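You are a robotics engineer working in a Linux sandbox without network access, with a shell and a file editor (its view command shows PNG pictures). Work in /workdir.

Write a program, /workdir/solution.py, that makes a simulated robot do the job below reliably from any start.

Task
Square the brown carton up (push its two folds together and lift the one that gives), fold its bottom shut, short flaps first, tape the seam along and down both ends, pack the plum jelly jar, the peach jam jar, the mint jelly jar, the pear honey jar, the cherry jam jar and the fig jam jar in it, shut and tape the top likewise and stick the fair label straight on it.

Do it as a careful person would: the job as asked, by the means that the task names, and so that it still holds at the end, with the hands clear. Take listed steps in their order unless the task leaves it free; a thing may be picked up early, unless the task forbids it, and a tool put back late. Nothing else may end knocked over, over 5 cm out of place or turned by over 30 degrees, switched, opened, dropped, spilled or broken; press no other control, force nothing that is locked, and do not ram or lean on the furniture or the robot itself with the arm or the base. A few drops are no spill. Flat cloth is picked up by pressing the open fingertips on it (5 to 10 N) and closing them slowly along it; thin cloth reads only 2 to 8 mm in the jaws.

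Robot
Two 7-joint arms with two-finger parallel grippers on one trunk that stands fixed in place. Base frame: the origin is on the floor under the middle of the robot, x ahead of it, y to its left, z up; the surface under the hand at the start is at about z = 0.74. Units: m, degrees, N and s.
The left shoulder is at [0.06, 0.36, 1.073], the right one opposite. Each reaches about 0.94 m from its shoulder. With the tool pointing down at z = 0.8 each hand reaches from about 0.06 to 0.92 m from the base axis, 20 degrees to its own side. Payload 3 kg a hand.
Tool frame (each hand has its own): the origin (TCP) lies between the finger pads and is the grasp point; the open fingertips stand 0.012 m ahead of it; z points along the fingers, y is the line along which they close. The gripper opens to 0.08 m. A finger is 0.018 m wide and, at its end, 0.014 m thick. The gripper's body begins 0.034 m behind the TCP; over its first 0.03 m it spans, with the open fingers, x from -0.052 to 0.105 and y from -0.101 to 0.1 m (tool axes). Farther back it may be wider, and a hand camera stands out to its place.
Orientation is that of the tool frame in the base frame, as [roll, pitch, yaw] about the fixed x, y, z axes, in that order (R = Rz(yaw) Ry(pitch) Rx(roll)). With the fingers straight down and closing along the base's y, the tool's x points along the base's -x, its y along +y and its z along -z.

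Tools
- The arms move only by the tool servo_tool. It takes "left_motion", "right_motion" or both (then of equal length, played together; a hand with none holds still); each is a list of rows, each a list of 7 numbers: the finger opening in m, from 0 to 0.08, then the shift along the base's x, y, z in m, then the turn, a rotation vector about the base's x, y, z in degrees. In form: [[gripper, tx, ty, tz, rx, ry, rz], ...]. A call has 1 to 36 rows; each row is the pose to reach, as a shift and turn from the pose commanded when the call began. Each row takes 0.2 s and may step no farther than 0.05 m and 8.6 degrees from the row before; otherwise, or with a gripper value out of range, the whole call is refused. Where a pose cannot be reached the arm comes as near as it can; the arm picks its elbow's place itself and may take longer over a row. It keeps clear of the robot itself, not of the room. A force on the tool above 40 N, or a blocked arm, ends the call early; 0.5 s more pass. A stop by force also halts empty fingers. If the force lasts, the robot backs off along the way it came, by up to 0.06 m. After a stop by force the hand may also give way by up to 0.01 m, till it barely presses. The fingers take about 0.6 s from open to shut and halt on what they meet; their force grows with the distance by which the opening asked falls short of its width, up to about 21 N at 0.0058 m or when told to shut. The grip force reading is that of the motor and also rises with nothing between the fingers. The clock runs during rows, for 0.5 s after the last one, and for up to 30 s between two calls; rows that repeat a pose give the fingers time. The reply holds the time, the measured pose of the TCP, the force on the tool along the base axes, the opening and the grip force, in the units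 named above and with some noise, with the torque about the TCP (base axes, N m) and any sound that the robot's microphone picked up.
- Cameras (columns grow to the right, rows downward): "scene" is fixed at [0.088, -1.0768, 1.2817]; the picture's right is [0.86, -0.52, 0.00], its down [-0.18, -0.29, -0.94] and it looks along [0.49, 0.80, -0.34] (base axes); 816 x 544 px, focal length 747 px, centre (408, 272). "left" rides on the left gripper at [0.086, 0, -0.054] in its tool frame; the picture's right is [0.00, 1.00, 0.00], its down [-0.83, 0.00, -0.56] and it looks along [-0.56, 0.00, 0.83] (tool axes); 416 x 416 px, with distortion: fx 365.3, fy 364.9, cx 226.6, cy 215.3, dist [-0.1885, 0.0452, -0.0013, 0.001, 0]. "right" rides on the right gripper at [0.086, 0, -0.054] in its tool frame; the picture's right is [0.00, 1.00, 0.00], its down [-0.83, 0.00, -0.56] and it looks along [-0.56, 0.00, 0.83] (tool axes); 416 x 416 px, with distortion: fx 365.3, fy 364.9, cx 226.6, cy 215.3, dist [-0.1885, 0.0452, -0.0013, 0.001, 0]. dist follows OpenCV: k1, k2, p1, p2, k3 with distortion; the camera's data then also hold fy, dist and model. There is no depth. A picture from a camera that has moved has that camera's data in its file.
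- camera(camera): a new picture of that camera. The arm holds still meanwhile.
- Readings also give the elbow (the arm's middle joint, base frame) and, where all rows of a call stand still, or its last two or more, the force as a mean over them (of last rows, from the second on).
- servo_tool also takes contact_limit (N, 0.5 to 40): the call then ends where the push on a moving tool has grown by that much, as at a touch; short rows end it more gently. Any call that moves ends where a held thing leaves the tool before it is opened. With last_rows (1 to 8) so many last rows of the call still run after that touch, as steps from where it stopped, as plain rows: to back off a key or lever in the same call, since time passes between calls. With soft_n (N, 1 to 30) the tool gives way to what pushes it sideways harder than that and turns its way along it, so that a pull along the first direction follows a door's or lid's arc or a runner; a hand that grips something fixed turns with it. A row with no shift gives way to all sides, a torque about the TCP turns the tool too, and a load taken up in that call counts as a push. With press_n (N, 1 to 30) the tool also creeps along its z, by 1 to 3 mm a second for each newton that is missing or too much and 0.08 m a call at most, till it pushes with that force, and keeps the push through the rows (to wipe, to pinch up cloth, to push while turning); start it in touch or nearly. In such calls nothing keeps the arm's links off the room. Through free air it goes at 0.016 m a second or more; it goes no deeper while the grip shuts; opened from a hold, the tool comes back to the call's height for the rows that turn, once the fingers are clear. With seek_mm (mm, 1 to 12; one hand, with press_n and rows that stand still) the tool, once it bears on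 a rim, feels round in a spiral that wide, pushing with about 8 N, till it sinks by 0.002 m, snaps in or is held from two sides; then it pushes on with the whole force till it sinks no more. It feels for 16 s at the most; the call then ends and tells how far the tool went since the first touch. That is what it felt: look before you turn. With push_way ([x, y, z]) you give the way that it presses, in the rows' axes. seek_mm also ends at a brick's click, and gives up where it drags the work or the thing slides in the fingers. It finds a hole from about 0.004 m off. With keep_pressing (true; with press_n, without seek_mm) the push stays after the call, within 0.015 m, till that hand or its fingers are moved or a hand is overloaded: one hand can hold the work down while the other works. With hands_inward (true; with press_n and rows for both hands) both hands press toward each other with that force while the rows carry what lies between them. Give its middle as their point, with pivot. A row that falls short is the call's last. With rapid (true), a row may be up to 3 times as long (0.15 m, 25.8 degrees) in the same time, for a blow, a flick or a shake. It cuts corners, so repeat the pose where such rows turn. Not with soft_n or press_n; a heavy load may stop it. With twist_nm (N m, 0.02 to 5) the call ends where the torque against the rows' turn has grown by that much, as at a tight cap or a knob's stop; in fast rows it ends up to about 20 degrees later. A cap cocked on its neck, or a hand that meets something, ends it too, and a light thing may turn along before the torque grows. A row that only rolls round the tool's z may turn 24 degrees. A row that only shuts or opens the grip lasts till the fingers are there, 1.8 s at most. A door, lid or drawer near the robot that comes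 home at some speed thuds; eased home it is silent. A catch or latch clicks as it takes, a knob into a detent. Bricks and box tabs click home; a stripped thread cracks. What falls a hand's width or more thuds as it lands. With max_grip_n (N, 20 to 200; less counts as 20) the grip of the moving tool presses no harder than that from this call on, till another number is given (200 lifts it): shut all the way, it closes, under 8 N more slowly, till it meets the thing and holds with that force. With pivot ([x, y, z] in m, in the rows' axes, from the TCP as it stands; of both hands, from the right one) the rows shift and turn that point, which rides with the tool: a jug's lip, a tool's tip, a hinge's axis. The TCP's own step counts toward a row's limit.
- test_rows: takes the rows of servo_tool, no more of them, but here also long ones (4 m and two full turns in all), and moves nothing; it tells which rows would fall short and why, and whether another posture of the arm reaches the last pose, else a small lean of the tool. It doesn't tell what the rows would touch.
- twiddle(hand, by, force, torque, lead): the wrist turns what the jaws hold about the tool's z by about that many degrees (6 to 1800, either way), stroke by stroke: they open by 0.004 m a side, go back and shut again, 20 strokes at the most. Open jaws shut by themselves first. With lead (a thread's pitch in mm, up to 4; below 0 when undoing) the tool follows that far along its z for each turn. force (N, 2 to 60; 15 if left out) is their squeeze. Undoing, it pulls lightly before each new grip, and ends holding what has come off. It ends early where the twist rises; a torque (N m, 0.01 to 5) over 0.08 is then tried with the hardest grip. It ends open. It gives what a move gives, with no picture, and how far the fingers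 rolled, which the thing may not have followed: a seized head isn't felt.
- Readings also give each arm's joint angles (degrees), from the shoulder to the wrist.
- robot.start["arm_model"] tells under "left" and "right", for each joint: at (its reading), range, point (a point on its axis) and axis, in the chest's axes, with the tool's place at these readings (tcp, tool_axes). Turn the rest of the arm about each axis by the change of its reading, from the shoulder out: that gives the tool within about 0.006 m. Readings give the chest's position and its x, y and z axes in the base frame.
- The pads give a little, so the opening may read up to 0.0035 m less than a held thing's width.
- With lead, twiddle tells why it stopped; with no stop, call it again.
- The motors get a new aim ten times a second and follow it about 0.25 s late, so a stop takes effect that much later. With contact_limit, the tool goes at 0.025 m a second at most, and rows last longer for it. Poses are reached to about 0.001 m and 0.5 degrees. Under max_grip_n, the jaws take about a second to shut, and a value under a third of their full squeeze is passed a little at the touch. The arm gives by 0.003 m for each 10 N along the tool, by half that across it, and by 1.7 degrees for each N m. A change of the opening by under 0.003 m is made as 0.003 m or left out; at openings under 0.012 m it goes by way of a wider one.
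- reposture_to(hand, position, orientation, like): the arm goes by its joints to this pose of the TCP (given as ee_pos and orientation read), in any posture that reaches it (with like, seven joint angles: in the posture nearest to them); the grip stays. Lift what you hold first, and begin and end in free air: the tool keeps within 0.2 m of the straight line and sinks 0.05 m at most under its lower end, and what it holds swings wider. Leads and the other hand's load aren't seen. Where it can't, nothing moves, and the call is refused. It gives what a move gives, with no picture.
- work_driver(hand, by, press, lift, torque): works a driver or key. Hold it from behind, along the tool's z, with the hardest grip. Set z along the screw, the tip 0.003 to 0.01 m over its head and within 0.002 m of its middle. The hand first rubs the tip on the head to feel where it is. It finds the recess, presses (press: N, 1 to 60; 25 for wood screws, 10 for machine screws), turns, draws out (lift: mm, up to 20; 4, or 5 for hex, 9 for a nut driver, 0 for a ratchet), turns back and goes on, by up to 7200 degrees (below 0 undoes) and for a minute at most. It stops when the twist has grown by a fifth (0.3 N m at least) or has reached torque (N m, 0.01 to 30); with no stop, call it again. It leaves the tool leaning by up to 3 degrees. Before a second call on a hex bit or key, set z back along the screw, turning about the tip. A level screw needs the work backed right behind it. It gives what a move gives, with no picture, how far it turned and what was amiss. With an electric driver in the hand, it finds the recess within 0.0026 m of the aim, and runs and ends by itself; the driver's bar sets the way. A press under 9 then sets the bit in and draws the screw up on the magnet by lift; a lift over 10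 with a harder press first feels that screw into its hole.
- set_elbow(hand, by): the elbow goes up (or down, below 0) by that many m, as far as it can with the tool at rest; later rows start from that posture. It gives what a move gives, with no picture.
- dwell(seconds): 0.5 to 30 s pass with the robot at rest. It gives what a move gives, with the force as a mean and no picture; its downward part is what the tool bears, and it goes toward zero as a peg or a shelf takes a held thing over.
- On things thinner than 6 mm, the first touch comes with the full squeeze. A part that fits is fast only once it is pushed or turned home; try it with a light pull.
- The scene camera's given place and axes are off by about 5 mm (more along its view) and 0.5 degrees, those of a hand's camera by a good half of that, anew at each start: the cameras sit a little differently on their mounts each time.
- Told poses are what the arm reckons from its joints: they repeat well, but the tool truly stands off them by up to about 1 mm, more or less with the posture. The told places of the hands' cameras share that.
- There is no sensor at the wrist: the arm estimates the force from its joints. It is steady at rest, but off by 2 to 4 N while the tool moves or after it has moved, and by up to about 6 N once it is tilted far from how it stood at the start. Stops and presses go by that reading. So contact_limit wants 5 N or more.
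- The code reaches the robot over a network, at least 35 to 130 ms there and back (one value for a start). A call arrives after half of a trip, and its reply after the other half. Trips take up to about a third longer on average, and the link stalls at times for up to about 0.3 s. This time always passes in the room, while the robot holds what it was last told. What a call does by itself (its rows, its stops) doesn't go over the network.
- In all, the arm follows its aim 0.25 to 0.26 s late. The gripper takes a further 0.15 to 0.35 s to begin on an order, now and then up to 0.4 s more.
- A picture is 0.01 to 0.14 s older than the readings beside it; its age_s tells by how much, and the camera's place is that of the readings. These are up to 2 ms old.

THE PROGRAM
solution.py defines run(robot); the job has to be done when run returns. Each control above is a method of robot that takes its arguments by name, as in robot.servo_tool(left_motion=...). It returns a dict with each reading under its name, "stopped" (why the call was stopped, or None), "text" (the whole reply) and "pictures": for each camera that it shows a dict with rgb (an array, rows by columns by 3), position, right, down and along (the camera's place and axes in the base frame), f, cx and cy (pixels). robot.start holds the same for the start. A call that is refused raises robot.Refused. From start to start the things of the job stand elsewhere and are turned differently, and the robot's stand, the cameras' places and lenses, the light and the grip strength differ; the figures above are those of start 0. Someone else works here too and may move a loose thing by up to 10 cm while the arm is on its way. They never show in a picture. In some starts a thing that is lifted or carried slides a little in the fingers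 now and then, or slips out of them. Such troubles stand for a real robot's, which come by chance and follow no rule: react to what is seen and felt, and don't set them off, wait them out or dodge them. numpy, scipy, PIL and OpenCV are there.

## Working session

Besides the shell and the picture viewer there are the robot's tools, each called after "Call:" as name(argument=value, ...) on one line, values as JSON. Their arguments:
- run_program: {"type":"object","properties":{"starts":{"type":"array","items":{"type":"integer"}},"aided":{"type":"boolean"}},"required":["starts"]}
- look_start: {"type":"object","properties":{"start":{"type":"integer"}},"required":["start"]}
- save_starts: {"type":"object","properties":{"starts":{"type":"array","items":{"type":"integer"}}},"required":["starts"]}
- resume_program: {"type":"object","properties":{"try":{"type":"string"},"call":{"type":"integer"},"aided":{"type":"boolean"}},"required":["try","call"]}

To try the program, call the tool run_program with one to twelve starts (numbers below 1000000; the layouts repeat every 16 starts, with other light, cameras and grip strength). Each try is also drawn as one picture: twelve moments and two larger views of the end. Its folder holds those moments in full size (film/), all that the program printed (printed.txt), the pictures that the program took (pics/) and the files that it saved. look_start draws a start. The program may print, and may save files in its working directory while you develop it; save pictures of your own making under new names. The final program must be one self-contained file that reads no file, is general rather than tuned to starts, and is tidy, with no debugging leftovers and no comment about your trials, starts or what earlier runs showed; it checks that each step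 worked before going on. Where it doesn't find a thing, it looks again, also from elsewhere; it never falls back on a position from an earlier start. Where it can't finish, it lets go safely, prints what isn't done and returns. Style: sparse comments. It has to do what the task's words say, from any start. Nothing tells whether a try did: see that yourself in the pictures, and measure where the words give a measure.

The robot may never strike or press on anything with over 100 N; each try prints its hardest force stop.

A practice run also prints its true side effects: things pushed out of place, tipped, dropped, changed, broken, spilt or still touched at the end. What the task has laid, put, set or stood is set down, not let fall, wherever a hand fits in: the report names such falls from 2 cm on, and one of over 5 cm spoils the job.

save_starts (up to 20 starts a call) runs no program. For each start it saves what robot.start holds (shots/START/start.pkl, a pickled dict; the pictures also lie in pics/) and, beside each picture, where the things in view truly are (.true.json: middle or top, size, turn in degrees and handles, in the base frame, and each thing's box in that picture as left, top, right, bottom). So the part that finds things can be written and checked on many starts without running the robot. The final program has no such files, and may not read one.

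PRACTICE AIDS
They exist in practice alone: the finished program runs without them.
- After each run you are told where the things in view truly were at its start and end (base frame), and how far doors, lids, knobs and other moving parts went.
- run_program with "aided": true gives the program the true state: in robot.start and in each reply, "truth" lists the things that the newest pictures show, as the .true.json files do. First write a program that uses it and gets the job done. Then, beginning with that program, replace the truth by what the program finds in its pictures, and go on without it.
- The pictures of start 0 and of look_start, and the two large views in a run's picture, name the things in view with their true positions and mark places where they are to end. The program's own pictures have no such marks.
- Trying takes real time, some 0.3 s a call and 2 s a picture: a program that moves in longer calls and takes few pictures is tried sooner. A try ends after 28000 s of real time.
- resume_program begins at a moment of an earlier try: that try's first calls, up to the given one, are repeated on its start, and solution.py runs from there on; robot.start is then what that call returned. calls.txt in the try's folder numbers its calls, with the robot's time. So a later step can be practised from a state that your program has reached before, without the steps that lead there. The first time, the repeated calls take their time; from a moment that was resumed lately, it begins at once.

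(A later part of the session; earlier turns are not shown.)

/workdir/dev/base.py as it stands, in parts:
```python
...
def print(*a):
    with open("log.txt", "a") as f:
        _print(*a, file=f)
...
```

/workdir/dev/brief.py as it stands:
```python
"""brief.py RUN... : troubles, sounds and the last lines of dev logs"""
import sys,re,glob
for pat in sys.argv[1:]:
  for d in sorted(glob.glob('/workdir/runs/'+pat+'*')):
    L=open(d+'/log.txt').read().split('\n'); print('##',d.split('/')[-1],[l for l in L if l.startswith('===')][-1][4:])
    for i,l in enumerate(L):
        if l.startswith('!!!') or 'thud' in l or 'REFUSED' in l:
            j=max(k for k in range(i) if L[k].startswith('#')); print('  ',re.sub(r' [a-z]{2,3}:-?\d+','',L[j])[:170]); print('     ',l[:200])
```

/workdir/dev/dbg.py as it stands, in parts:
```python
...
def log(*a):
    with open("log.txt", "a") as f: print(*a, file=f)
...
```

Call:
run_program(starts=[1,3,5,7], aided=true)

```text
start 1: the program ran to its end; ended at 794 s after 476 calls; force stops 1, the hardest at 40 N; side effects: none; picture: runs/061_start1/film.png
truly, at the start (base frame, m): brown carton middle [0.713, -0.047, 0.742], turned -100.0 degrees; plum jelly jar middle [0.63, 0.163, 0.772], turned -56.0 degrees; brown carton inside top [0.674, -0.041, 0.816], turned -100.0 degrees; peach jam jar middle [0.731, 0.166, 0.772], turned -32.0 degrees; mint jelly jar middle [0.911, 0.106, 0.772], turned -48.0 degrees; pear honey jar middle [0.666, -0.329, 0.772], turned -147.0 degrees; cherry jam jar middle [0.75, -0.342, 0.772], turned -90.0 degrees; fig jam jar middle [0.853, -0.341, 0.772], turned -105.0 degrees; fair label middle [0.645, 0.315, 0.815], turned -107.0 degrees; brown carton right bottom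 flap middle [0.605, -0.209, 0.744], turned to -0.0 degrees (shut 90.0, open 0.0); brown carton back bottom flap middle [0.607, -0.176, 0.751], turned to 0.0 degrees (shut 90.0, open 0.0); brown carton back wall middle [0.688, -0.19, 0.751], turned to 178.0 degrees (shut 90.0, open 0.0); label feeder middle [0.677, 0.305, 0.777], turned -107.0 degrees; brown carton back top flap middle [0.769, -0.204, 0.751], turned to 0.0 degrees (shut 90.0, open 0.0); brown carton front bottom flap middle [0.631, -0.033, 0.742], turned to 0.0 degrees (shut 90.0, open 0.0); red tape gun middle [0.831, -0.499, 0.769], turned -15.0 degrees
truly, at the end (base frame, m): brown carton middle [0.66, -0.172, 0.787], turned 173.0 degrees; plum jelly jar middle [0.667, -0.136, 0.776], turned -150.0 degrees; mint jelly jar middle [0.612, -0.12, 0.78], turned -87.0 degrees; fig jam jar middle [0.619, -0.704, 0.772], turned -103.0 degrees; fair label middle [0.645, 0.315, 0.815], turned -107.0 degrees; label feeder middle [0.677, 0.305, 0.777], turned -107.0 degrees; red tape gun middle [0.832, -0.501, 0.769], turned -15.0 degrees; brown carton back top flap middle [0.688, 0.009, 0.847], turned to -67.8 degrees (shut 90.0, open 0.0)
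truly, parts that move: brown carton right bottom flap turns from 90 (shut) to 0 (open) degrees: -0 at the start, -0 to 154.7 on the way, 89.9 at the end; brown carton back bottom flap turns from 90 (shut) to 0 (open) degrees: 0 at the start, -6.5 to 90.4 on the way, 90.3 at the end; brown carton back wall turns from 90 (shut) to 0 (open) degrees: 178 at the start, 45.3 to 178 on the way, 88 at the end; brown carton back top flap turns from 90 (shut) to 0 (open) degrees: 0 at the start, -115.4 to 1 on the way, -67.8 at the end; brown carton front bottom flap turns from 90 (shut) to 0 (open) degrees: 0 at the start, -2 to 90.4 on the way, 90.2 at the end; brown carton left bottom flap turns from 90 (shut) to 0 (open) degrees: 0 at the start, 0 to 153.5 on the way, 90 at the end; brown carton left wall turns from 90 (shut) to 0 (open) degrees: 2 at the start, 2 to 92.5 on the way, 92 at the end; brown carton left top flap turns from 90 (shut) to 0 (open) degrees: 0 at the start, -104.2 to 0 on the way, -60.6 at the end
trouble 0: a jar isn't where it was
trouble 2: stopped in row 3 (right hand): the force on the tool passed its limit at 40 N (the readings are from
trouble 7: the tape doesn't take on the near end
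trouble 10: stopped in row 4 (left hand): the held thing left the tool; the commanded pose is now the measured o
trouble 10: stopped in row 4 (left hand): the held thing left the tool; the commanded pose is now the measured o
trouble 10: stopped in row 4 (right hand): the held thing left the tool; the commanded pose is now the measured

start 3: the program ran to its end; ended at 915 s after 486 calls; force stops 0; side effects: fair label is still touched; picture: runs/061_start3/film.png
truly, at the start (base frame, m): brown carton middle [0.739, -0.021, 0.742], turned -103.0 degrees; plum jelly jar middle [0.649, 0.18, 0.772], turned -40.0 degrees; brown carton inside top [0.701, -0.012, 0.816], turned -103.0 degrees; peach jam jar middle [0.764, 0.143, 0.772], turned -53.0 degrees; mint jelly jar middle [0.873, 0.166, 0.772], turned -63.0 degrees; pear honey jar middle [0.631, -0.362, 0.772], turned -118.0 degrees; cherry jam jar middle [0.754, -0.315, 0.772], turned -97.0 degrees; fig jam jar middle [0.876, -0.304, 0.772], turned -99.0 degrees; fair label middle [0.773, 0.3, 0.815], turned -62.0 degrees; brown carton right bottom flap middle [0.622, -0.176, 0.744], turned to -0.0 degrees (shut 90.0, open 0.0); brown carton back bottom flap middle [0.626, -0.143, 0.751], turned to 0.0 degrees (shut 90.0, open 0.0); brown carton right wall middle [0.699, -0.194, 0.744], turned to 2.0 degrees (shut 90.0, open 0.0); brown carton back wall middle [0.706, -0.162, 0.751], turned to 178.0 degrees (shut 90.0, open 0.0); brown carton left bottom flap middle [0.67, 0.028, 0.748], turned to 0.0 degrees (shut 90.0, open 0.0); brown carton front bottom flap middle [0.659, -0.002, 0.742], turned to 0.0 degrees (shut 90.0, open 0.0); brown carton back top flap middle [0.787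, -0.181, 0.751], turned to 0.0 degrees (shut 90.0, open 0.0)
truly, at the end (base frame, m): brown carton middle [0.664, -0.171, 0.787], turned 172.0 degrees; fair label middle [0.571, 0.301, 1.042], turned 87.0 degrees; brown carton right top flap middle [0.603, -0.088, 0.829], turned to 89.9 degrees (shut 90.0, open 0.0); brown carton back top flap middle [0.676, -0.06, 0.833], turned to 90.3 degrees (shut 90.0, open 0.0); brown carton front top flap middle [0.669, -0.135, 0.833], turned to 90.2 degrees (shut 90.0, open 0.0); brown carton right wall middle [0.567, -0.083, 0.787], turned to 89.0 degrees (shut 90.0, open 0.0); brown carton left top flap middle [0.742, -0.107, 0.829], turned to 89.9 degrees (shut 90.0, open 0.0); brown carton back wall middle [0.681, -0.024, 0.787], turned to 91.0 degrees (shut 90.0, open 0.0); brown carton front bottom flap middle [0.669, -0.135, 0.742], turned to 90.0 degrees (shut 90.0, open 0.0); brown carton left wall middle [0.778, -0.112, 0.787], turned to 89.0 degrees (shut 90.0, open 0.0); label feeder middle [0.802, 0.315, 0.777], turned -62.0 degrees
truly, parts that move: brown carton right bottom flap turns from 90 (shut) to 0 (open) degrees: -0 at the start, -0 to 155.5 on the way, 89.7 at the end; brown carton back bottom flap turns from 90 (shut) to 0 (open) degrees: 0 at the start, -6.1 to 90.6 on the way, 90 at the end; brown carton right wall turns from 90 (shut) to 0 (open) degrees: 2 at the start, 2 to 135 on the way, 89 at the end; brown carton back wall turns from 90 (shut) to 0 (open) degrees: 178 at the start, 45 to 178 on the way, 91 at the end; brown carton left bottom flap turns from 90 (shut) to 0 (open) degrees: 0 at the start, 0 to 154.6 on the way, 89.7 at the end; brown carton front bottom flap turns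 from 90 (shut) to 0 (open) degrees: 0 at the start, -1.4 to 90.5 on the way, 90 at the end; brown carton back top flap turns from 90 (shut) to 0 (open) degrees: 0 at the start, -116 to 90.3 on the way, 90.3 at the end; brown carton left wall turns from 90 (shut) to 0 (open) degrees: 2 at the start, 2 to 91.9 on the way, 89 at the end
trouble 14: the label isn't on the carton
trouble 14: the label isn't on the carton
trouble 14: the label isn't on the carton

start 5: the program ran to its end; ended at 1009 s after 547 calls; force stops 1, the hardest at 40 N; side effects: none; picture: runs/061_start5/film.png
truly, at the start (base frame, m): brown carton middle [0.68, -0.084, 0.742], turned -64.0 degrees; plum jelly jar middle [0.613, 0.165, 0.772], turned -62.0 degrees; brown carton inside top [0.645, -0.101, 0.816], turned -64.0 degrees; peach jam jar middle [0.698, 0.151, 0.772], turned -18.0 degrees; mint jelly jar middle [0.903, 0.121, 0.772], turned -97.0 degrees; pear honey jar middle [0.609, -0.306, 0.772], turned -130.0 degrees; cherry jam jar middle [0.739, -0.365, 0.772], turned -91.0 degrees; fig jam jar middle [0.857, -0.365, 0.772], turned -139.0 degrees; fair label middle [0.878, 0.289, 0.815], turned -111.0 degrees; brown carton left top flap middle [0.737, -0.02, 0.748], turned to 0.0 degrees (shut 90.0, open 0.0); brown carton left wall middle [0.666, -0.054, 0.748], turned to 2.0 degrees (shut 90.0, open 0.0); brown carton front bottom flap middle [0.606, -0.119, 0.742], turned to 0.0 degrees (shut 90.0, open 0.0); brown carton left bottom flap middle [0.595, -0.088, 0.748], turned to 0.0 degrees (shut 90.0, open 0.0); brown carton back bottom flap middle [0.669, -0.25, 0.751], turned to 0.0 degrees (shut 90.0, open 0.0); brown carton front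 top flap middle [0.755, -0.048, 0.742], turned to 0.0 degrees (shut 90.0, open 0.0); label feeder middle [0.909, 0.277, 0.777], turned -111.0 degrees
truly, at the end (base frame, m): brown carton middle [0.666, -0.173, 0.787], turned 172.0 degrees; fair label middle [0.683, -0.065, 0.835], turned -98.0 degrees; brown carton front top flap middle [0.671, -0.136, 0.833], turned to 90.2 degrees (shut 90.0, open 0.0); red tape gun middle [0.838, -0.494, 0.769], turned -2.0 degrees
truly, parts that move: brown carton left top flap turns from 90 (shut) to 0 (open) degrees: 0 at the start, -105.7 to 98.1 on the way, 89.9 at the end; brown carton left wall turns from 90 (shut) to 0 (open) degrees: 2 at the start, 2 to 92 on the way, 89.6 at the end; brown carton front bottom flap turns from 90 (shut) to 0 (open) degrees: 0 at the start, -1.8 to 90.5 on the way, 90 at the end; brown carton left bottom flap turns from 90 (shut) to 0 (open) degrees: 0 at the start, 0 to 154.9 on the way, 89.7 at the end; brown carton back bottom flap turns from 90 (shut) to 0 (open) degrees: 0 at the start, -5.1 to 90.6 on the way, 90 at the end; brown carton front top flap turns from 90 (shut) to 0 (open) degrees: 0 at the start, -114.3 to 90.3 on the way, 90.2 at the end; brown carton back wall turns from 90 (shut) to 0 (open) degrees: 178 at the start, 45 to 178 on the way, 90.4 at the end; brown carton back top flap turns from 90 (shut) to 0 (open) degrees: 0 at the start, -116.1 to 90.3 on the way, 90.2 at the end
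trouble 0: the fingers missed a jar
trouble 2: stopped in row 3 (right hand): the force on the tool passed its limit at 40 N (the readings are from

start 7: the program ran to its end; ended at 1287 s after 675 calls; force stops 0; side effects: none; picture: runs/061_start7/film.png
truly, at the start (base frame, m): brown carton middle [0.726, -0.035, 0.742], turned -90.0 degrees; plum jelly jar middle [0.649, 0.132, 0.772], turned -65.0 degrees; brown carton inside top [0.686, -0.035, 0.816], turned -90.0 degrees; peach jam jar middle [0.741, 0.133, 0.772], turned -45.0 degrees; mint jelly jar middle [0.841, 0.149, 0.772], turned -67.0 degrees; pear honey jar middle [0.606, -0.353, 0.772], turned -117.0 degrees; cherry jam jar middle [0.748, -0.326, 0.772], turned -94.0 degrees; fig jam jar middle [0.886, -0.322, 0.772], turned -131.0 degrees; fair label middle [0.809, 0.292, 0.815], turned -66.0 degrees; brown carton back bottom flap middle [0.643, -0.18, 0.751], turned to 0.0 degrees (shut 90.0, open 0.0); brown carton right bottom flap middle [0.647, -0.213, 0.744], turned to -0.0 degrees (shut 90.0, open 0.0); brown carton right wall middle [0.725, -0.213, 0.744], turned to 2.0 degrees (shut 90.0, open 0.0); brown carton back wall middle [0.726, -0.18, 0.751], turned to 178.0 degrees (shut 90.0, open 0.0); label feeder middle [0.839, 0.305, 0.777], turned -66.0 degrees; brown carton right top flap middle [0.804, -0.213, 0.744], turned to -0.0 degrees (shut 90.0, open 0.0); brown carton back top flap middle [0.808, -0.18, 0.751], turned to 0.0 degrees (shut 90.0, open 0.0)
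truly, at the end (base frame, m): brown carton middle [0.665, -0.172, 0.787], turned 172.0 degrees; fair label middle [0.679, -0.064, 0.835], turned -98.0 degrees; label feeder middle [0.839, 0.305, 0.777], turned -66.0 degrees; brown carton front top flap middle [0.67, -0.136, 0.833], turned to 90.2 degrees (shut 90.0, open 0.0); red tape gun middle [0.845, -0.501, 0.769], turned 15.0 degrees
truly, parts that move: brown carton back bottom flap turns from 90 (shut) to 0 (open) degrees: 0 at the start, -5.7 to 90.6 on the way, 90 at the end; brown carton right bottom flap turns from 90 (shut) to 0 (open) degrees: -0 at the start, -0 to 155.3 on the way, 89.7 at the end; brown carton right wall turns from 90 (shut) to 0 (open) degrees: 2 at the start, 2 to 135 on the way, 89.3 at the end; brown carton back wall turns from 90 (shut) to 0 (open) degrees: 178 at the start, 45 to 178 on the way, 90.7 at the end; brown carton right top flap turns from 90 (shut) to 0 (open) degrees: -0 at the start, -110.8 to 96 on the way, 89.9 at the end; brown carton back top flap turns from 90 (shut) to 0 (open) degrees: 0 at the start, -115.4 to 90.3 on the way, 90.2 at the end; brown carton front bottom flap turns from 90 (shut) to 0 (open) degrees: 0 at the start, -1.5 to 90.4 on the way, 90.2 at the end; brown carton left bottom flap turns from 90 (shut) to 0 (open) degrees: 0 at the start, 0 to 154.2 on the way, 89.7 at the end
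trouble 0: a jar isn't where it was
trouble 12: the tape doesn't cover the seam and both ends
trouble 12: the tape doesn't cover the seam and both ends
```

```bash
cd /workdir; python dev/brief.py 061; cat > dev/seg.py <<'E'
"""seg.py RUN FROM TO [keys] : calls FROM..TO of a dev log, shortened"""
import sys,re
L=open('/workdir/runs/'+sys.argv[1]+'/log.txt').read().split('\n'); a,b=int(sys.argv[2]),int(sys.argv[3]); keep=sys.argv[4].split(',') if len(sys.argv)>4 else []
n=0
for l in L:
    m=re.match(r'#(\d+)',l) or re.match(r'  FIT@(\d+)',l)
    if m: n=int(m.group(1))
    if a<=n<=b:
        l=re.sub(r' ([a-z]{2,3}):-?\d+',lambda m:m.group(0) if m.group(1) in keep else '',l)
        if 'C' not in keep: l=re.sub(r' C\[.*?\] \S+','',l)
        print(re.sub(r'<\w+:\d+','',l).replace('0.','.')[:190])
E
```

```text
## 061_start1 STEP 10 packing the jars, after call 342, real 1172 s
   #9 7s take_jar:806<park_jars:831 | l [0.629,0.161,0.866] F[-1,0,1] o0.0739 m58/4  C[0.713,-0.047,0.742] -100.0/0
      !!! TROUBLE in making room round the carton: a jar isn't where it was
   #116 146s slide_flat:890 | r [0.701,-0.119,0.765] F[0,0,2] o0.0800 m48/2  C[0.713,-0.047,0.742] -100.0/0
      !!! TROUBLE in sliding the carton into reach: stopped in row 3 (right hand): the force on the tool passed its limit at 40 N (the readings are from after the stop); the commanded pose is now the measur
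   #237 399s press_until:1054<lay_tape:1106 | r [0.4,-0.076,0.971] F[-9,2,-6] o0.0221 m9/4 q[-21,-9,45,165,130,75,-55]  C[0.689,-0.165,0.859] 2.0/90
      !!! TROUBLE in taping the bottom: the tape doesn't take on the near end
   #364 624s pack:859 | l [0.76,0.521,0.916] F[-1,0,2] o0.0000 m58/4  C[0.66,-0.172,0.787] 173.0/90 
      !!! TROUBLE in packing the jars: stopped in row 4 (left hand): the held thing left the tool; the commanded pose is now the measured one
   #392 660s pack:859 | l [0.764,0.528,0.918] F[1,0,1] o0.0000 m57/4  C[0.66,-0.172,0.787] 173.0/90 
      !!! TROUBLE in packing the jars: stopped in row 4 (left hand): the held thing left the tool; the commanded pose is now the measured one
   #476 794s pack:859 | r [0.589,-0.72,0.935] F[1,0,-1] o0.0073 m68/4  C[0.66,-0.172,0.787] 173.0/90
      !!! TROUBLE in packing the jars: stopped in row 4 (right hand): the held thing left the tool; the commanded pose is now the measured one
## 061_start3 STEP 14 pressing the label on, after call 468, real 1796 s
   #469 886s press_label:1152 | r [0.605,-0.054,1.011] F[1,0,0] o0.0795 m68/4  C[0.664,-0.171,0.787] 172.0/90
      !!! TROUBLE in pressing the label on: the label isn't on the carton
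   #477 902s press_label:1152 | r [0.606,-0.054,1.009] F[-1,0,3] o0.0795 m68/4  C[0.664,-0.171,0.787] 172.0/90
      !!! TROUBLE in pressing the label on: the label isn't on the carton
   #485 914s press_label:1152 | r [0.605,-0.053,1.01] F[-1,-2,2] o0.0795 m68/4  C[0.664,-0.171,0.787] 172.0/90
      !!! TROUBLE in pressing the label on: the label isn't on the carton
## 061_start5 STEP 15 end, after call 547, real 1995 s
   #35 48s shut:513<take_jar:811 | l [0.906,0.12,0.798] F[2,2,0] o0.0000 m23/2  C[0.68,-0.084,0.742] -64.0/0
      !!! TROUBLE in making room round the carton: the fingers missed a jar
   #137 182s slide_flat:890 | r [0.702,-0.127,0.765] F[0,0,2] o0.0798 m49/2  C[0.682,-0.058,0.742] -75.0/0
      !!! TROUBLE in sliding the carton into reach: stopped in row 3 (right hand): the force on the tool passed its limit at 40 N (the readings are from after the stop); the commanded pose is now the measur
## 061_start7 STEP 15 end, after call 675, real 2894 s
   #20 24s take_jar:806<park_jars:831 | l [0.737,0.133,0.865] F[0,-1,-2] o0.0739 m55/2  C[0.726,-0.035,0.742] -90.0/0
      !!! TROUBLE in making room round the carton: a jar isn't where it was
   #456 852s overlook:767<see_box:786 | l [0.564,0.053,1.15] F[0,-1,-1] o0.0800 m67/2 | r [0.565,-0.248,1.151] F[1,1,2] o0.0800 m58/4  C[0.662,-0.172,0.787] 172.0/90
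      !!! TROUBLE in taping the top: the tape doesn't cover the seam and both ends
   #545 1032s overlook:767<see_box:786 | l [0.566,0.053,1.15] F[-1,0,-2] o0.0800 m68/2 | r [0.565,-0.249,1.15] F[2,0,1] o0.0800 m57/4  C[0.664,-0.172,0.787] 172.0/90
      !!! TROUBLE in taping the top: the tape doesn't cover the seam and both ends
```

```bash
cd /workdir; python dev/seg.py 061_start1 107 132 C; echo; python dev/seg.py 061_start5 128 150 C; echo; grep -h "slide_flat:89[01]" runs/061_start[37]/log.txt runs/057*/log.txt | cut -c1-130
```

```text
#107 133s calibrate:839 | l [.652,.481,.95] F[1,0,2] o.0800 m20/1 | r [.642,-.68,.95] F[0,0,-1] o.0800 m71/2  C[.713,-.047,.742] -10.0/0 
#110 137s calibrate:844 | l [.58,.321,1.101] F[-2,0,1] o.0800 m35/3 | r [.58,-.45,1.099] F[0,0,0] o.0800 m54/4  C[.713,-.047,.742] -10.0/0
  MOUNT 18 [-2.3 -1.2  2.2] [ .19 -.41  .06] .45
  MOUNT 18 [-.2 -2.2 -.8] [-.16 -.26  .08] .56
#111 138s wait:517 | l [.58,.321,1.101] F[-2,0,1] o.0800 m35/3 | r [.58,-.45,1.099] F[0,0,0] o.0800 m54/4  C[.713,-.047,.742] -10.0/0
=== STEP 2 sliding the carton into reach, after call 111, real 170 s
#112 141s overlook:767 | l [.595,.051,1.124] F[0,-2,2] o.0800 m25/3 | r [.596,-.251,1.122] F[0,-1,-1] o.0800 m60/4  C[.713,-.047,.742] -10.0/0
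  FIT@114 [ .7129 -.0479] [-10.     1.9] share [.94] sd [.2 .2] [.1 .2] err [-.1 -.9] dyaw -.0  C[.713,-.047,.742] -10.0/0
#115 145s slide_flat:889 | l [.58,.321,1.1] F[-1,-2,2] o.0800 m37/3 | r [.701,-.12,.786] F[0,0,0] o.0800 m51/2  C[.713,-.047,.742] -10.0/0
#116 146s slide_flat:890 | r [.701,-.119,.765] F[0,0,2] o.0800 m48/2  C[.713,-.047,.742] -10.0/0
    TEXT stopped in row 3 (right hand): the force on the tool passed its limit at 40 N (the readings are from after the stop); the commanded pose is now the measured one
!!! TROUBLE in sliding the carton into reach: stopped in row 3 (right hand): the force on the tool passed its limit at 40 N (the readings are from after the stop); the commanded pose is now 
#117 147s let_go:719 | r [.7,-.12,.814] F[2,0,-1] o.0800 m54/2  C[.713,-.047,.742] -10.0/0
#118 150s let_go:720 | r [.7,-.119,1.064] F[0,0,-1] o.0800 m60/4  C[.713,-.047,.742] -10.0/0
#119 152s let_go:719 | l [.58,.321,1.15] F[-1,0,1] o.0800 m37/3  C[.713,-.047,.742] -10.0/0
#120 153s let_go:720 | l [.58,.321,1.15] F[-1,0,1] o.0800 m37/3  C[.713,-.047,.742] -10.0/0
#121 156s reposture:521 | l [.58,.32,1.1] F[-1,-1,2] o.0800 m53/4 q[-14,-6,18,121,2,65,3]  C[.713,-.047,.742] -10.0/0
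#122 159s reposture:521 | r [.58,-.449,1.099] F[0,-1,-1] o.0800 m54/4 q[-10,-5,1,120,0,65,-10]  C[.713,-.047,.742] -10.0/0
#123 162s overlook:767 | l [.599,.054,1.133] F[-1,-2,1] o.0800 m70/4 | r [.598,-.248,1.134] F[0,0,-1] o.0800 m62/4  C[.713,-.047,.742] -10.0/0
  FIT@125 [ .7125 -.048 ] [-10.1    1.8] share [.94] sd [.2 .2] [.1 .2] err [-.5 -1. ] dyaw -.1  C[.713,-.047,.742] -10.0/0
#126 165s slide_flat:889 | l [.579,.321,1.1] F[-1,-2,0] o.0800 m53/4 | r [.7,-.12,.787] F[0,-1,0] o.0800 m53/2  C[.713,-.047,.742] -10.0/0
#127 166s slide_flat:890 | r [.7,-.121,.764] F[0,-1,6] o.0800 m50/2  C[.713,-.047,.742] -10.0/0
#128 168s slide_flat:891 | r [.7,-.123,.764] F[1,1,4] o.0798 m50/2  C[.709,-.049,.742] -97.0/0
#129 169s slide_flat:892 | r [.7,-.124,.862] F[0,0,-2] o.0800 m61/2  C[.709,-.049,.742] -97.0/0
#130 172s overlook:767 | l [.594,.052,1.133] F[0,-1,2] o.0800 m70/4 | r [.595,-.25,1.134] F[1,-1,-1] o.0800 m62/4  C[.709,-.049,.742] -97.0/0
  FIT@132 [ .7084 -.049 ] [-97.3   1.8] share [.95] sd [.2 .2] [.1 .2] err [-.6  . ] dyaw -.3  C[.709,-.049,.742] -97.0/0

  FIT@128 [ .6805 -.0633] [-7.9   2.2] share [.83] sd [.3 .3] [.1 .2] err [1.5 .7] dyaw .1  C[.679,-.064,.742] -71.0/0
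#129 171s slide_flat:889 | l [.58,.32,1.099] F[0,0,-1] o.0801 m53/4 | r [.704,-.131,.785] F[0,0,0] o.0798 m51/2  C[.679,-.064,.742] -71.0/0
#130 172s slide_flat:890 | r [.705,-.13,.765] F[-2,-4,8] o.0798 m48/2  C[.68,-.064,.742] -71.0/0
#131 174s slide_flat:891 | r [.702,-.122,.764] F[2,-2,8] o.0798 m49/2  C[.683,-.058,.742] -75.0/0
#132 175s slide_flat:892 | r [.7,-.122,.86] F[0,0,0] o.0798 m60/2  C[.682,-.058,.742] -75.0/0
#133 177s overlook:767 | l [.595,.05,1.131] F[1,0,-1] o.0801 m69/4 | r [.594,-.25,1.133] F[1,-1,1] o.0798 m61/4  C[.682,-.058,.742] -75.0/0
  FIT@135 [ .6831 -.0576] [-75.2   2.2] share [.89] sd [.2 .2] [.1 .2] err [1.1 .4] dyaw -.2  C[.682,-.058,.742] -75.0/0
#136 180s slide_flat:889 | l [.58,.32,1.099] F[0,0,2] o.0801 m53/4 | r [.702,-.127,.784] F[2,0,0] o.0798 m51/2  C[.682,-.058,.742] -75.0/0
#137 182s slide_flat:890 | r [.702,-.127,.765] F[0,0,2] o.0798 m49/2  C[.682,-.058,.742] -75.0/0
    TEXT stopped in row 3 (right hand): the force on the tool passed its limit at 40 N (the readings are from after the stop); the commanded pose is now the measured one
!!! TROUBLE in sliding the carton into reach: stopped in row 3 (right hand): the force on the tool passed its limit at 40 N (the readings are from after the stop); the commanded pose is now 
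#138 183s let_go:719 | r [.702,-.128,.814] F[2,-1,-1] o.0798 m54/2  C[.682,-.058,.742] -75.0/0
#139 185s let_go:720 | r [.702,-.128,1.064] F[1,-2,0] o.0798 m60/4  C[.682,-.058,.742] -75.0/0
#140 186s let_go:719 | l [.58,.32,1.15] F[0,1,1] o.0801 m59/4  C[.682,-.058,.742] -75.0/0
#141 187s let_go:720 | l [.58,.32,1.149] F[0,1,2] o.0801 m59/4  C[.682,-.058,.742] -75.0/0
#142 189s reposture:521 | l [.58,.32,1.1] F[1,0,0] o.0801 m53/4 q[-18,-6,22,121,2,65,3]  C[.682,-.058,.742] -75.0/0
#143 192s reposture:521 | r [.58,-.45,1.1] F[1,-1,1] o.0798 m54/4 q[-16,-4,6,119,0,65,-10]  C[.682,-.058,.742] -75.0/0
#144 194s overlook:767 | l [.59,.044,1.134] F[-1,0,0] o.0801 m71/4 | r [.59,-.256,1.133] F[-1,0,0] o.0798 m60/4  C[.682,-.058,.742] -75.0/0
  FIT@146 [ .6831 -.0573] [-75.3   2.2] share [.9] sd [.2 .2] [.1 .2] err [1.1 .7] dyaw -.3  C[.682,-.058,.742] -75.0/0
#147 198s slide_flat:889 | l [.58,.32,1.1] F[0,0,1] o.0801 m53/4 | r [.701,-.128,.787] F[0,-2,1] o.0798 m52/2  C[.682,-.058,.742] -75.0/0
#148 199s slide_flat:890 | r [.701,-.128,.765] F[-2,-1,6] o.0798 m50/2  C[.683,-.058,.742] -75.0/0
#149 201s slide_flat:891 | r [.701,-.124,.765] F[4,-1,6] o.0801 m50/2  C[.685,-.054,.742] -79.0/0
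#150 202s slide_flat:892 | r [.699,-.123,.862] F[0,0,2] o.0798 m61/2  C[.685,-.054,.742] -79.0/0

#100 133s slide_flat:890 | r [0.723,-0.092,0.765] F[-3,-1,10] o0.0799 m44/2  bbf:0 btf:0 bw:178 fbf:0 ftf:0 lbf:0 lw:2 rw:2
#101 135s slide_flat:891 | r [0.702,-0.121,0.765] F[1,1,7] o0.0799 m48/2  bbf:0 btf:0 bw:178 fbf:0 ftf:0 lw:2 rbf:-0 rw:2
#120 152s slide_flat:890 | r [0.726,-0.107,0.764] F[-1,-1,6] o0.0800 m44/2  C[0.726,-0.035,0.742] -90.0/0 bbf:0 btf:0 bw:178 fbf:0
#121 153s slide_flat:891 | r [0.702,-0.121,0.764] F[4,4,7] o0.0800 m48/2  C[0.704,-0.048,0.742] -90.0/0 bbf:0 btf:0 bw:178 fbf:0 f
```

```bash
cd /workdir; python dev/seg.py 061_start1 205 290 C,fbf,bbf | grep -v overlook
```

```text
#205 342s lay_tape:1082 | l [.598,-.091,1.048] F[0,1,1] o.0796 m67/4 | r [.58,-.45,1.101] F[0,-1,-2] o.0800 m54/4  C[.67,-.172,.859] -4.0/90 bbf:50 fbf:50
#206 344s lay_tape:1083 | l [.597,-.092,.976] F[-1,-2,1] o.0796 m69/7  C[.67,-.172,.859] -4.0/90 bbf:50 fbf:50
#207 345s lay_tape:1085 | l [.598,-.092,.959] F[0,-2,2] o.0714 m68/7  C[.67,-.172,.859] -4.0/90 bbf:50 fbf:50
#208 346s lay_tape:1085 | l [.598,-.093,.95] F[1,-1,6] o.0536 m68/7  C[.67,-.171,.859] -4.0/90 bbf:58 fbf:57
#209 348s lay_tape:1085 | l [.597,-.093,.938] F[0,-1,9] o.0416 m67/2  C[.67,-.171,.859] -4.0/90 bbf:71 fbf:71
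#210 349s lay_tape:1086 | l [.597,-.093,.92] F[0,0,13] o.0357 m66/2  C[.67,-.171,.859] -4.0/90 bbf:90 fbf:90
#211 352s take_gun:1039 | r [.794,-.51,.935] F[0,0,-1] o.0399 m46/4  C[.67,-.171,.859] -4.0/90 bbf:90 fbf:90
  FIT@212 [ .7589 -.4989] [-14.5] share [.71] sd [.5 .3] [.2] err [-2.5 -2.5] dyaw .5 
#213 354s take_gun:1039 | r [.79,-.508,.935] F[0,0,0] o.0399 m48/4  C[.67,-.171,.859] -4.0/90 bbf:90 fbf:90
  FIT@214 [ .7589 -.4986] [-14.6] share [.71] sd [.5 .3] [.2] err [-2.6 -2.2] dyaw .4 
#215 356s take_gun:1045 | r [.79,-.507,.795] F[1,0,1] o.0399 m48/2  C[.67,-.171,.859] -4.0/90 bbf:90 fbf:90
#216 357s take_gun:1046 | r [.79,-.508,.765] F[0,-1,1] o.0399 m45/2  C[.67,-.171,.859] -4.0/90 bbf:90 fbf:90
#217 358s shut:513 | r [.79,-.508,.765] F[-1,-1,0] o.0221 m45/2  C[.67,-.171,.859] -4.0/90 bbf:90 fbf:90
#218 360s take_gun:1050 | r [.791,-.508,1.014] F[2,0,-5] o.0221 m63/4  C[.67,-.171,.859] -4.0/90 bbf:90 fbf:90
#219 364s lay_tape:1089 | r [.802,-.103,1.174] F[0,2,-7] o.0221 m49/4  C[.67,-.171,.859] -4.0/90 bbf:90 fbf:90
#220 366s lay_tape:1090 | r [.789,-.103,1.044] F[1,3,-6] o.0221 m56/2  C[.67,-.171,.859] -4.0/90 bbf:90 fbf:90
#221 367s press_until:1054 | r [.781,-.102,1.044] F[2,2,-6] o.0221 m58/2  C[.67,-.171,.859] -4.0/90 bbf:90 fbf:90
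#222 368s press_until:1054 | r [.778,-.102,1.044] F[6,3,-7] o.0221 m58/2  C[.67,-.171,.859] -4.0/90 bbf:90 fbf:90
#223 369s press_until:1054 | r [.776,-.102,1.043] F[7,2,-6] o.0221 m59/2  C[.67,-.172,.859] -4.0/90 bbf:90 fbf:90
    TEXT heard: rip
#224 371s lay_tape:1093 | r [.767,-.101,1.078] F[6,2,-8] o.0223 m63/2  C[.669,-.172,.86] -4.0/90 bbf:90 fbf:90
    TEXT heard: rip
#225 374s lay_tape:1094 | r [.786,-.102,1.102] F[1,2,-6] o.0221 m54/7  C[.67,-.172,.859] -4.0/90 bbf:90 fbf:90
#226 375s lay_tape:1096 | r [.786,-.102,1.099] F[1,4,4] o.0221 m54/7  C[.67,-.172,.859] -4.0/90 bbf:90 fbf:90
    TEXT heard: rip
#227 376s lay_tape:1097 | r [.756,-.101,1.096] F[2,2,5] o.0221 m52/7  C[.67,-.171,.859] -4.0/90 bbf:90 fbf:90
    TEXT heard: rip
#228 380s lay_tape:1100 | l [.676,-.034,.926] F[0,-2,3] o.0703 m42/2  C[.67,-.171,.859] -4.0/90 bbf:90 fbf:90
#229 381s lay_tape:1101 | l [.676,-.034,.921] F[-2,-1,15] o.0703 m41/2  C[.67,-.171,.859] -4.0/90 bbf:90 fbf:90
#230 387s lay_tape:1102 | r [.54,-.085,1.096] F[2,1,5] o.0221 m37/4  C[.67,-.172,.859] -4.0/90 bbf:90 fbf:90
    TEXT heard: rip, rip, rip, rip
#231 394s lay_tape:1104 | r [.382,-.074,.973] F[2,2,-5] o.0221 m6/4 q[-20,-12,46,168,134,78,-55]  C[.67,-.172,.859] -4.0/90 bbf:90 fbf:90
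    TEXT heard: rip
#232 395s press_until:1054 | r [.387,-.076,.973] F[-3,2,-6] o.0221 m7/4 q[-20,-11,46,167,132,77,-55]  C[.67,-.172,.859] -4.0/90 bbf:90 fbf:90
#233 395s press_until:1054 | r [.389,-.075,.972] F[-6,2,-6] o.0221 m7/4 q[-21,-11,45,166,132,77,-55]  C[.672,-.171,.859] -4.0/90 bbf:90 fbf:90
#234 396s press_until:1054 | r [.391,-.075,.972] F[-9,2,-6] o.0221 m8/4 q[-21,-10,45,166,131,76,-55]  C[.674,-.171,.859] -3.0/90 bbf:90 fbf:90
#235 397s press_until:1054 | r [.394,-.075,.972] F[-8,2,-6] o.0221 m8/4 q[-21,-10,45,166,131,76,-54]  C[.678,-.17,.859] -2.0/90 bbf:90 fbf:90
#236 398s press_until:1054 | r [.398,-.076,.971] F[-6,3,-7] o.0221 m9/4 q[-21,-9,45,165,131,76,-55]  C[.686,-.166,.859] 1.0/90 bbf:90 fbf:90
#237 399s press_until:1054 | r [.4,-.076,.971] F[-9,2,-6] o.0221 m9/4 q[-21,-9,45,165,130,75,-55]  C[.689,-.165,.859] 2.0/90 bbf:90 fbf:90
!!! TROUBLE in taping the bottom: the tape doesn't take on the near end
#238 400s let_go:715 | r [.403,-.076,1.074] F[2,2,-6] o.0221 m8/4 q[-15,-34,40,166,130,75,-32]  C[.688,-.166,.859] 2.0/90 bbf:90 fbf:90
#239 405s put_down:730 | r [.79,-.508,.786] F[1,0,-4] o.0221 m46/2  C[.688,-.166,.859] 2.0/90 bbf:90 fbf:90
    TEXT heard: snap
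#240 406s put_down:731 | r [.79,-.508,.766] F[2,0,-5] o.0221 m44/2  C[.688,-.166,.859] 2.0/90 bbf:90 fbf:90
#241 407s put_down:732 | r [.79,-.508,.766] F[2,0,0] o.0380 m44/2  C[.688,-.166,.859] 2.0/90 bbf:90 fbf:90
#242 408s put_down:734 | r [.79,-.508,.79] F[2,1,-1] o.0380 m47/2  C[.688,-.166,.859] 2.0/90 bbf:90 fbf:90
#243 409s put_down:735 | r [.79,-.508,.915] F[1,-2,-1] o.0380 m60/2  C[.688,-.166,.859] 2.0/90 bbf:90 fbf:90
#244 411s let_go:719 | r [.777,-.505,.963] F[2,-1,-2] o.0529 m66/2  C[.688,-.166,.859] 2.0/90 bbf:90 fbf:90
#245 413s let_go:720 | r [.778,-.505,1.08] F[1,0,-1] o.0529 m62/4  C[.688,-.166,.859] 2.0/90 bbf:90 fbf:90
#246 415s let_go:719 | l [.678,-.004,.955] F[0,0,2] o.0800 m45/2  C[.687,-.166,.859] 2.0/90 bbf:90 fbf:90
#247 416s let_go:720 | l [.678,-.003,1.08] F[0,-2,3] o.0800 m53/2  C[.687,-.166,.859] 2.0/90 bbf:90 fbf:90
#248 418s reposture:521 | l [.58,.32,1.1] F[-2,-1,0] o.0800 m53/4 q[-20,-6,23,121,3,65,3]  C[.687,-.166,.859] 2.0/90 bbf:90 fbf:90
#249 420s reposture:521 | r [.58,-.45,1.1] F[2,1,-1] o.0529 m54/4 q[-13,-5,3,120,0,64,-10]  C[.687,-.166,.859] 2.0/90 bbf:90 fbf:90
  FIT@252 [ .6821 -.0919] [ 2.  91.9 9.  9.  9.  9. ] share [.9, .84, .8] sd [.2 .2] [.2 .2 8.  8.  8.  8. ] err [.2 . ] dyaw -.0  C[.687,-.166,.859] 2.0/90 bbf:90 fbf:90
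#253 425s is_taped:1063 | l [.556,-.09,.994] F[1,-1,1] o.0800 m69/4  C[.687,-.166,.859] 2.0/90 bbf:90 fbf:90
#255 427s is_taped:1065 | l [.566,.053,1.223] F[0,0,0] o.0800 m64/4  C[.687,-.166,.859] 2.0/90 bbf:90 fbf:90
#256 430s lay_tape:1082 | l [.607,-.094,1.048] F[-1,-1,1] o.0800 m63/4 | r [.579,-.45,1.1] F[1,1,0] o.0800 m54/4  C[.687,-.166,.859] 2.0/90 bbf:90 fbf:90
#257 431s lay_tape:1083 | l [.607,-.094,.976] F[0,0,1] o.0800 m61/7  C[.687,-.166,.859] 2.0/90 bbf:90 fbf:90
#258 432s lay_tape:1085 | l [.607,-.094,.959] F[0,-2,2] o.0720 m60/7  C[.687,-.166,.859] 2.0/90 bbf:90 fbf:90
#259 433s lay_tape:1085 | l [.607,-.095,.949] F[-1,-1,2] o.0529 m59/7  C[.687,-.166,.859] 2.0/90 bbf:90 fbf:90
#260 434s lay_tape:1085 | l [.607,-.094,.935] F[-1,-1,1] o.0409 m59/7  C[.687,-.166,.859] 2.0/90 bbf:90 fbf:90
#261 436s lay_tape:1086 | l [.608,-.094,.92] F[-1,0,10] o.0359 m58/7  C[.687,-.166,.859] 2.0/90 bbf:90 fbf:90
#262 438s take_gun:1039 | r [.79,-.507,.935] F[1,0,0] o.0399 m47/4  C[.688,-.167,.859] 2.0/90 bbf:90 fbf:90
  FIT@263 [ .7588 -.4997] [-14.8] share [.71] sd [.5 .3] [.2] err [-2.6 -1.6] dyaw .2 
#264 440s take_gun:1039 | r [.791,-.508,.935] F[0,-1,0] o.0399 m47/4  C[.688,-.167,.859] 2.0/90 bbf:90 fbf:90
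  FIT@265 [ .7586 -.4998] [-14.9] share [.68] sd [.5 .3] [.2] err [-2.9 -1.8] dyaw .1 
#266 441s take_gun:1045 | r [.791,-.508,.796] F[1,0,0] o.0399 m48/2  C[.688,-.167,.859] 2.0/90 bbf:90 fbf:90
#267 443s take_gun:1046 | r [.79,-.508,.765] F[2,0,-1] o.0399 m45/2  C[.688,-.167,.859] 2.0/90 bbf:90 fbf:90
#268 444s shut:513 | r [.79,-.508,.764] F[-2,-1,2] o.0221 m44/2  C[.688,-.167,.859] 2.0/90 bbf:90 fbf:90
#269 446s take_gun:1050 | r [.79,-.508,1.014] F[2,0,-5] o.0221 m63/4  C[.688,-.167,.859] 2.0/90 bbf:90 fbf:90
#270 450s lay_tape:1089 | r [.812,-.083,1.174] F[0,2,-7] o.0221 m37/4  C[.688,-.167,.859] 2.0/90 bbf:90 fbf:90
#271 452s lay_tape:1090 | r [.799,-.084,1.043] F[1,4,-5] o.0221 m48/4  C[.688,-.167,.859] 2.0/90 bbf:90 fbf:90
#272 453s press_until:1054 | r [.791,-.084,1.044] F[2,2,-6] o.0221 m51/4  C[.688,-.167,.859] 2.0/90 bbf:90 fbf:90
#273 454s press_until:1054 | r [.789,-.084,1.044] F[4,2,-6] o.0221 m52/4  C[.688,-.167,.859] 2.0/90 bbf:90 fbf:90
    TEXT heard: rip
#274 456s lay_tape:1093 | r [.78,-.085,1.077] F[6,3,-9] o.0221 m55/4  C[.687,-.167,.86] 2.0/90 bbf:90 fbf:90
    TEXT heard: rip
#275 459s lay_tape:1094 | r [.796,-.084,1.103] F[1,3,-6] o.0221 m45/4  C[.688,-.167,.859] 2.0/90 bbf:90 fbf:90
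#276 460s lay_tape:1096 | r [.796,-.084,1.099] F[0,2,3] o.0221 m45/4  C[.688,-.167,.859] 2.0/90 bbf:90 fbf:90
    TEXT heard: rip
#277 461s lay_tape:1097 | r [.766,-.085,1.097] F[3,2,6] o.0221 m50/7  C[.688,-.167,.859] 2.0/90 bbf:90 fbf:90
    TEXT heard: rip
#278 465s lay_tape:1100 | l [.679,-.029,.926] F[-1,0,4] o.0699 m38/2  C[.688,-.166,.859] 2.0/90 bbf:90 fbf:90
#279 466s lay_tape:1101 | l [.68,-.029,.921] F[-2,1,16] o.0701 m38/2  C[.688,-.166,.859] 2.0/90 bbf:90 fbf:90
#280 472s lay_tape:1102 | r [.55,-.093,1.096] F[3,1,6] o.0221 m41/4  C[.688,-.166,.859] 2.0/90 bbf:90 fbf:90
    TEXT heard: rip, rip, rip, rip
#281 479s lay_tape:1104 | r [.392,-.098,.973] F[1,1,-7] o.0221 m9/4 q[-11,-7,27,165,117,78,-56]  C[.688,-.166,.859] 2.0/90 bbf:90 fbf:90
#282 480s press_until:1054 | r [.396,-.098,.972] F[-3,2,-6] o.0221 m10/4 q[-11,-6,27,164,117,78,-55]  C[.688,-.166,.859] 2.0/90 bbf:90 fbf:90
    TEXT heard: rip
#283 482s lay_tape:1108 | r [.398,-.098,.94] F[-7,1,-5] o.0221 m12/4  C[.69,-.166,.859] 2.0/90 bbf:90 fbf:90
    TEXT heard: rip, rip
#284 485s lay_tape:1109 | r [.469,-.096,1.021] F[0,3,-8] o.0221 m24/4  C[.69,-.166,.859] 2.0/90 bbf:90 fbf:90
#285 486s press_until:1054 | r [.477,-.095,1.024] F[0,3,-6] o.0221 m25/4  C[.69,-.166,.859] 2.0/90 bbf:90 fbf:90
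    TEXT heard: snap
#286 487s lay_tape:1112 | r [.444,-.096,1.021] F[2,3,-7] o.0221 m19/4  C[.69,-.166,.859] 2.0/90 bbf:90 fbf:90
#287 491s lay_tape:1113 | r [.499,-.4,1.146] F[1,3,-7] o.0221 m44/4  C[.69,-.166,.859] 2.0/90 bbf:90 fbf:90
#288 492s lay_tape:1114 | l [.68,-.028,1.083] F[0,0,2] o.0699 m48/2  C[.689,-.165,.859] 2.0/90 bbf:90 fbf:90
#289 497s put_down:730 | r [.79,-.508,.786] F[1,-1,-6] o.0221 m47/2  C[.689,-.165,.859] 2.0/90 bbf:90 fbf:90
#290 498s put_down:731 | r [.79,-.508,.765] F[0,1,-5] o.0221 m45/2  C[.689,-.165,.859] 2.0/90 bbf:90 fbf:90
```

```bash
cd /workdir; python dev/seg.py 061_start1 358 364; python dev/seg.py 061_start1 387 392;  python dev/seg.py 061_start1 414 422; python dev/seg.py 061_start1 470 476; echo; python dev/seg.py 061_start5 29 35; grep -h -i "touch\|contact" runs/0*/log.txt runs/0*/printed.txt | grep -i "stop" | cut -c1-260 | sort | uniq | head -5; sed -n '1,3p;420,424p' runs/061_start1/calls.txt | cut -c1-250
```

```text
#359 618s take_jar:806 | l [.761,.521,.864] F[2,0,2] o.0739 m54/2  
#361 620s take_jar:809 | l [.76,.521,.826] F[-1,-1,2] o.0739 m50/2  
#362 621s take_jar:810 | l [.76,.522,.802] F[0,-2,3] o.0739 m48/2  
#363 623s shut:513 | l [.76,.522,.802] F[0,-2,3] o.0514 m48/2  
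#364 624s pack:859 | l [.76,.521,.916] F[-1,0,2] o.0000 m58/4  
    TEXT stopped in row 4 (left hand): the held thing left the tool; the commanded pose is now the measured one
!!! TROUBLE in packing the jars: stopped in row 4 (left hand): the held thing left the tool; the commanded pose is now the measured one
#387 654s take_jar:806 | l [.765,.529,.865] F[0,-1,2] o.0735 m53/2  
#389 655s take_jar:809 | l [.764,.528,.827] F[0,-1,0] o.0735 m50/2  
#390 656s take_jar:810 | l [.765,.528,.802] F[-1,-1,2] o.0735 m47/2  
#391 658s shut:513 | l [.765,.528,.802] F[-1,-1,2] o.0514 m47/2  
#392 660s pack:859 | l [.764,.528,.918] F[1,0,1] o.0000 m57/4  
    TEXT stopped in row 4 (left hand): the held thing left the tool; the commanded pose is now the measured one
!!! TROUBLE in packing the jars: stopped in row 4 (left hand): the held thing left the tool; the commanded pose is now the measured one
#415 689s take_jar:806 | l [.77,.525,.865] F[1,-1,2] o.0739 m53/2  
#417 690s take_jar:809 | l [.77,.524,.827] F[-1,0,1] o.0739 m49/2  
#418 692s take_jar:810 | l [.769,.524,.802] F[0,-1,2] o.0739 m47/2  
#419 694s shut:513 | l [.77,.524,.802] F[0,0,2] o.0512 m47/2  
#420 695s pack:859 | l [.769,.524,.952] F[0,-2,0] o.0512 m54/4  
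#421 700s put_down:730 | l [.666,-.137,.825] F[-1,-1,0] o.0510 m30/4 
#422 701s put_down:731 | l [.666,-.137,.806] F[-1,-3,0] o.0510 m29/4 
#470 784s put_down:735 | r [.73,-.078,.959] F[1,-1,0] o.0586 m45/7 
#471 788s take_jar:806 | r [.59,-.72,.865] F[-1,-1,1] o.0745 m66/2 
#473 789s take_jar:809 | r [.589,-.72,.826] F[0,-1,0] o.0745 m62/2 
#474 790s take_jar:810 | r [.589,-.72,.801] F[0,0,0] o.0745 m59/2 
#475 792s shut:513 | r [.589,-.72,.801] F[0,0,0] o.0512 m59/2 
#476 794s pack:859 | r [.589,-.72,.935] F[1,0,-1] o.0073 m68/4 
    TEXT stopped in row 4 (right hand): the held thing left the tool; the commanded pose is now the measured one
!!! TROUBLE in packing the jars: stopped in row 4 (right hand): the held thing left the tool; the commanded pose is now the measured one


#29 38s put_down:734 | l [.68,.52,.824] F[0,0,0] o.0741 m63/2 
#30 40s put_down:735 | l [.68,.52,.899] F[1,-1,2] o.0741 m67/4 
#31 42s take_jar:806 | l [.878,.128,.899] F[2,3,0] o.0741 m44/2 
#33 44s take_jar:809 | l [.906,.12,.828] F[2,2,1] o.0741 m28/2 
#34 46s take_jar:810 | l [.906,.12,.798] F[2,2,0] o.0741 m23/2 
#35 48s shut:513 | l [.906,.12,.798] F[2,2,0] o.0000 m23/2 
!!! TROUBLE in making room round the carton: the fingers missed a jar
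touch t 5.0 stop stopped in row 9 (right hand): the force on the tool changed by as much as was asked; the commanded pose now lies on the row's line, as far along as the tool got
1 1.2 s servo_tool
2 1.2 s camera
3 2.6 s servo_tool
420 695.0 s servo_tool
421 699.9 s servo_tool
422 701.0 s servo_tool
423 702.5 s servo_tool
424 703.6 s servo_tool
```

```bash
cd /workdir; python dev/seg.py 061_start3 449 468; cd runs/061_start7; python - <<'E'
import glob,re
L=open('log.txt').read().split('\n')
print([l[:60] for l in L if 'is_taped' in l and ':1063' in l])
E
ls pics | grep png | tail -42 | tr '\n' ' '
```

```text
#449 846s scan:742 | l [.601,.251,1.16] F[1,0,-1] o.0799 m64/3 
  FIT@450 [.7725 .2976] [28.1] share [.94, .57] sd [.6 .6] [.9] err [-.5 -2.4] dyaw .1 
#451 849s stick_label:1123 | l [.712,.299,.977] F[1,1,-1] o.0799 m57/2 
  FIT@452 [.7728 .2988] [28.1] share [.99] sd [.3 .3] [.4] err [-.2 -1.2] dyaw .1 
#453 851s stick_label:1134 | l [.677,.248,.973] F[3,1,-2] o.0304 m61/2 
#454 853s reposture:521 | l [.694,.258,.893] F[2,0,-3] o.0304 m54/4 q[-14,27,28,119,-106,39,37] 
#455 856s stick_label:1136 | l [.733,.278,.831] F[2,-1,-1] o.0304 m52/5 
#456 857s shut:513 | l [.734,.278,.835] F[1,-1,8] o.0010 m52/5 
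#457 860s stick_label:1138 | l [.746,.285,.884] F[3,0,0] o.0003 m64/2 
#458 862s stick_label:1139 | l [.742,.283,.924] F[3,1,0] o.0003 m63/4 
#459 866s stick_label:1140 | l [.657,-.062,.928] F[3,0,-1] o.0000 m59/5 
#460 870s stick_label:1141 | r [.708,-.12,1.041] F[0,0,2] o.0795 m60/4 
#463 871s stick_label:1143 | l [.658,-.062,.913] F[4,2,1] o.0000 m57/5 
#464 874s stick_label:1144 | l [.637,-.059,.861] F[7,-2,0] o.0000 m49/5 
#465 875s stick_label:1145 | l [.636,-.059,.864] F[3,0,-2] o.0083 m49/5 
#466 878s stick_label:1146 | l [.606,-.055,.874] F[4,1,1] o.0083 m49/5 
#467 881s stick_label:1147 | l [.58,.318,1.1] F[2,0,1] o.0083 m18/6 
#468 883s wait:517 | l [.58,.318,1.1] F[2,0,1] o.0083 m18/6 | r [.708,-.12,1.041] F[-2,-1,3] o.0795 m60/4 
=== STEP 14 pressing the label on, after call 468, real 1796 s
['#226 392s is_taped:1063<tape:1075 | l [0.562,-0.079,0.994] F', '#229 398s is_taped:1063<tape:1075 | r [0.809,-0.121,0.992] F', '#635 1210s is_taped:1063<tape:1075 | l [0.551,-0.075,0.922] ', '#638 1214s is_taped:1063<tape:1075 | r [0.795,-0.126,0.922] ']
356_left.png 368_right.png 380_right.png 391_right.png 405_left.png 406_right.png 422_left.png 423_right.png 432_right.png 434_right.png 466_left.png 467_right.png 476_right.png 478_right.png 509_left.png 510_right.png 519_left.png 520_right.png 528_right.png 530_right.png 562_left.png 563_right.png 571_right.png 602_left.png 603_right.png 611_left.png 612_right.png 620_right.png 652_left.png 653_right.png 661_right.png 692_left.png 693_right.png 695_left.png 698_right.png 702_left.png 703_right.png 706_left.png 708_left.png 718_right.png 719_left.png 727_right.png 
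```

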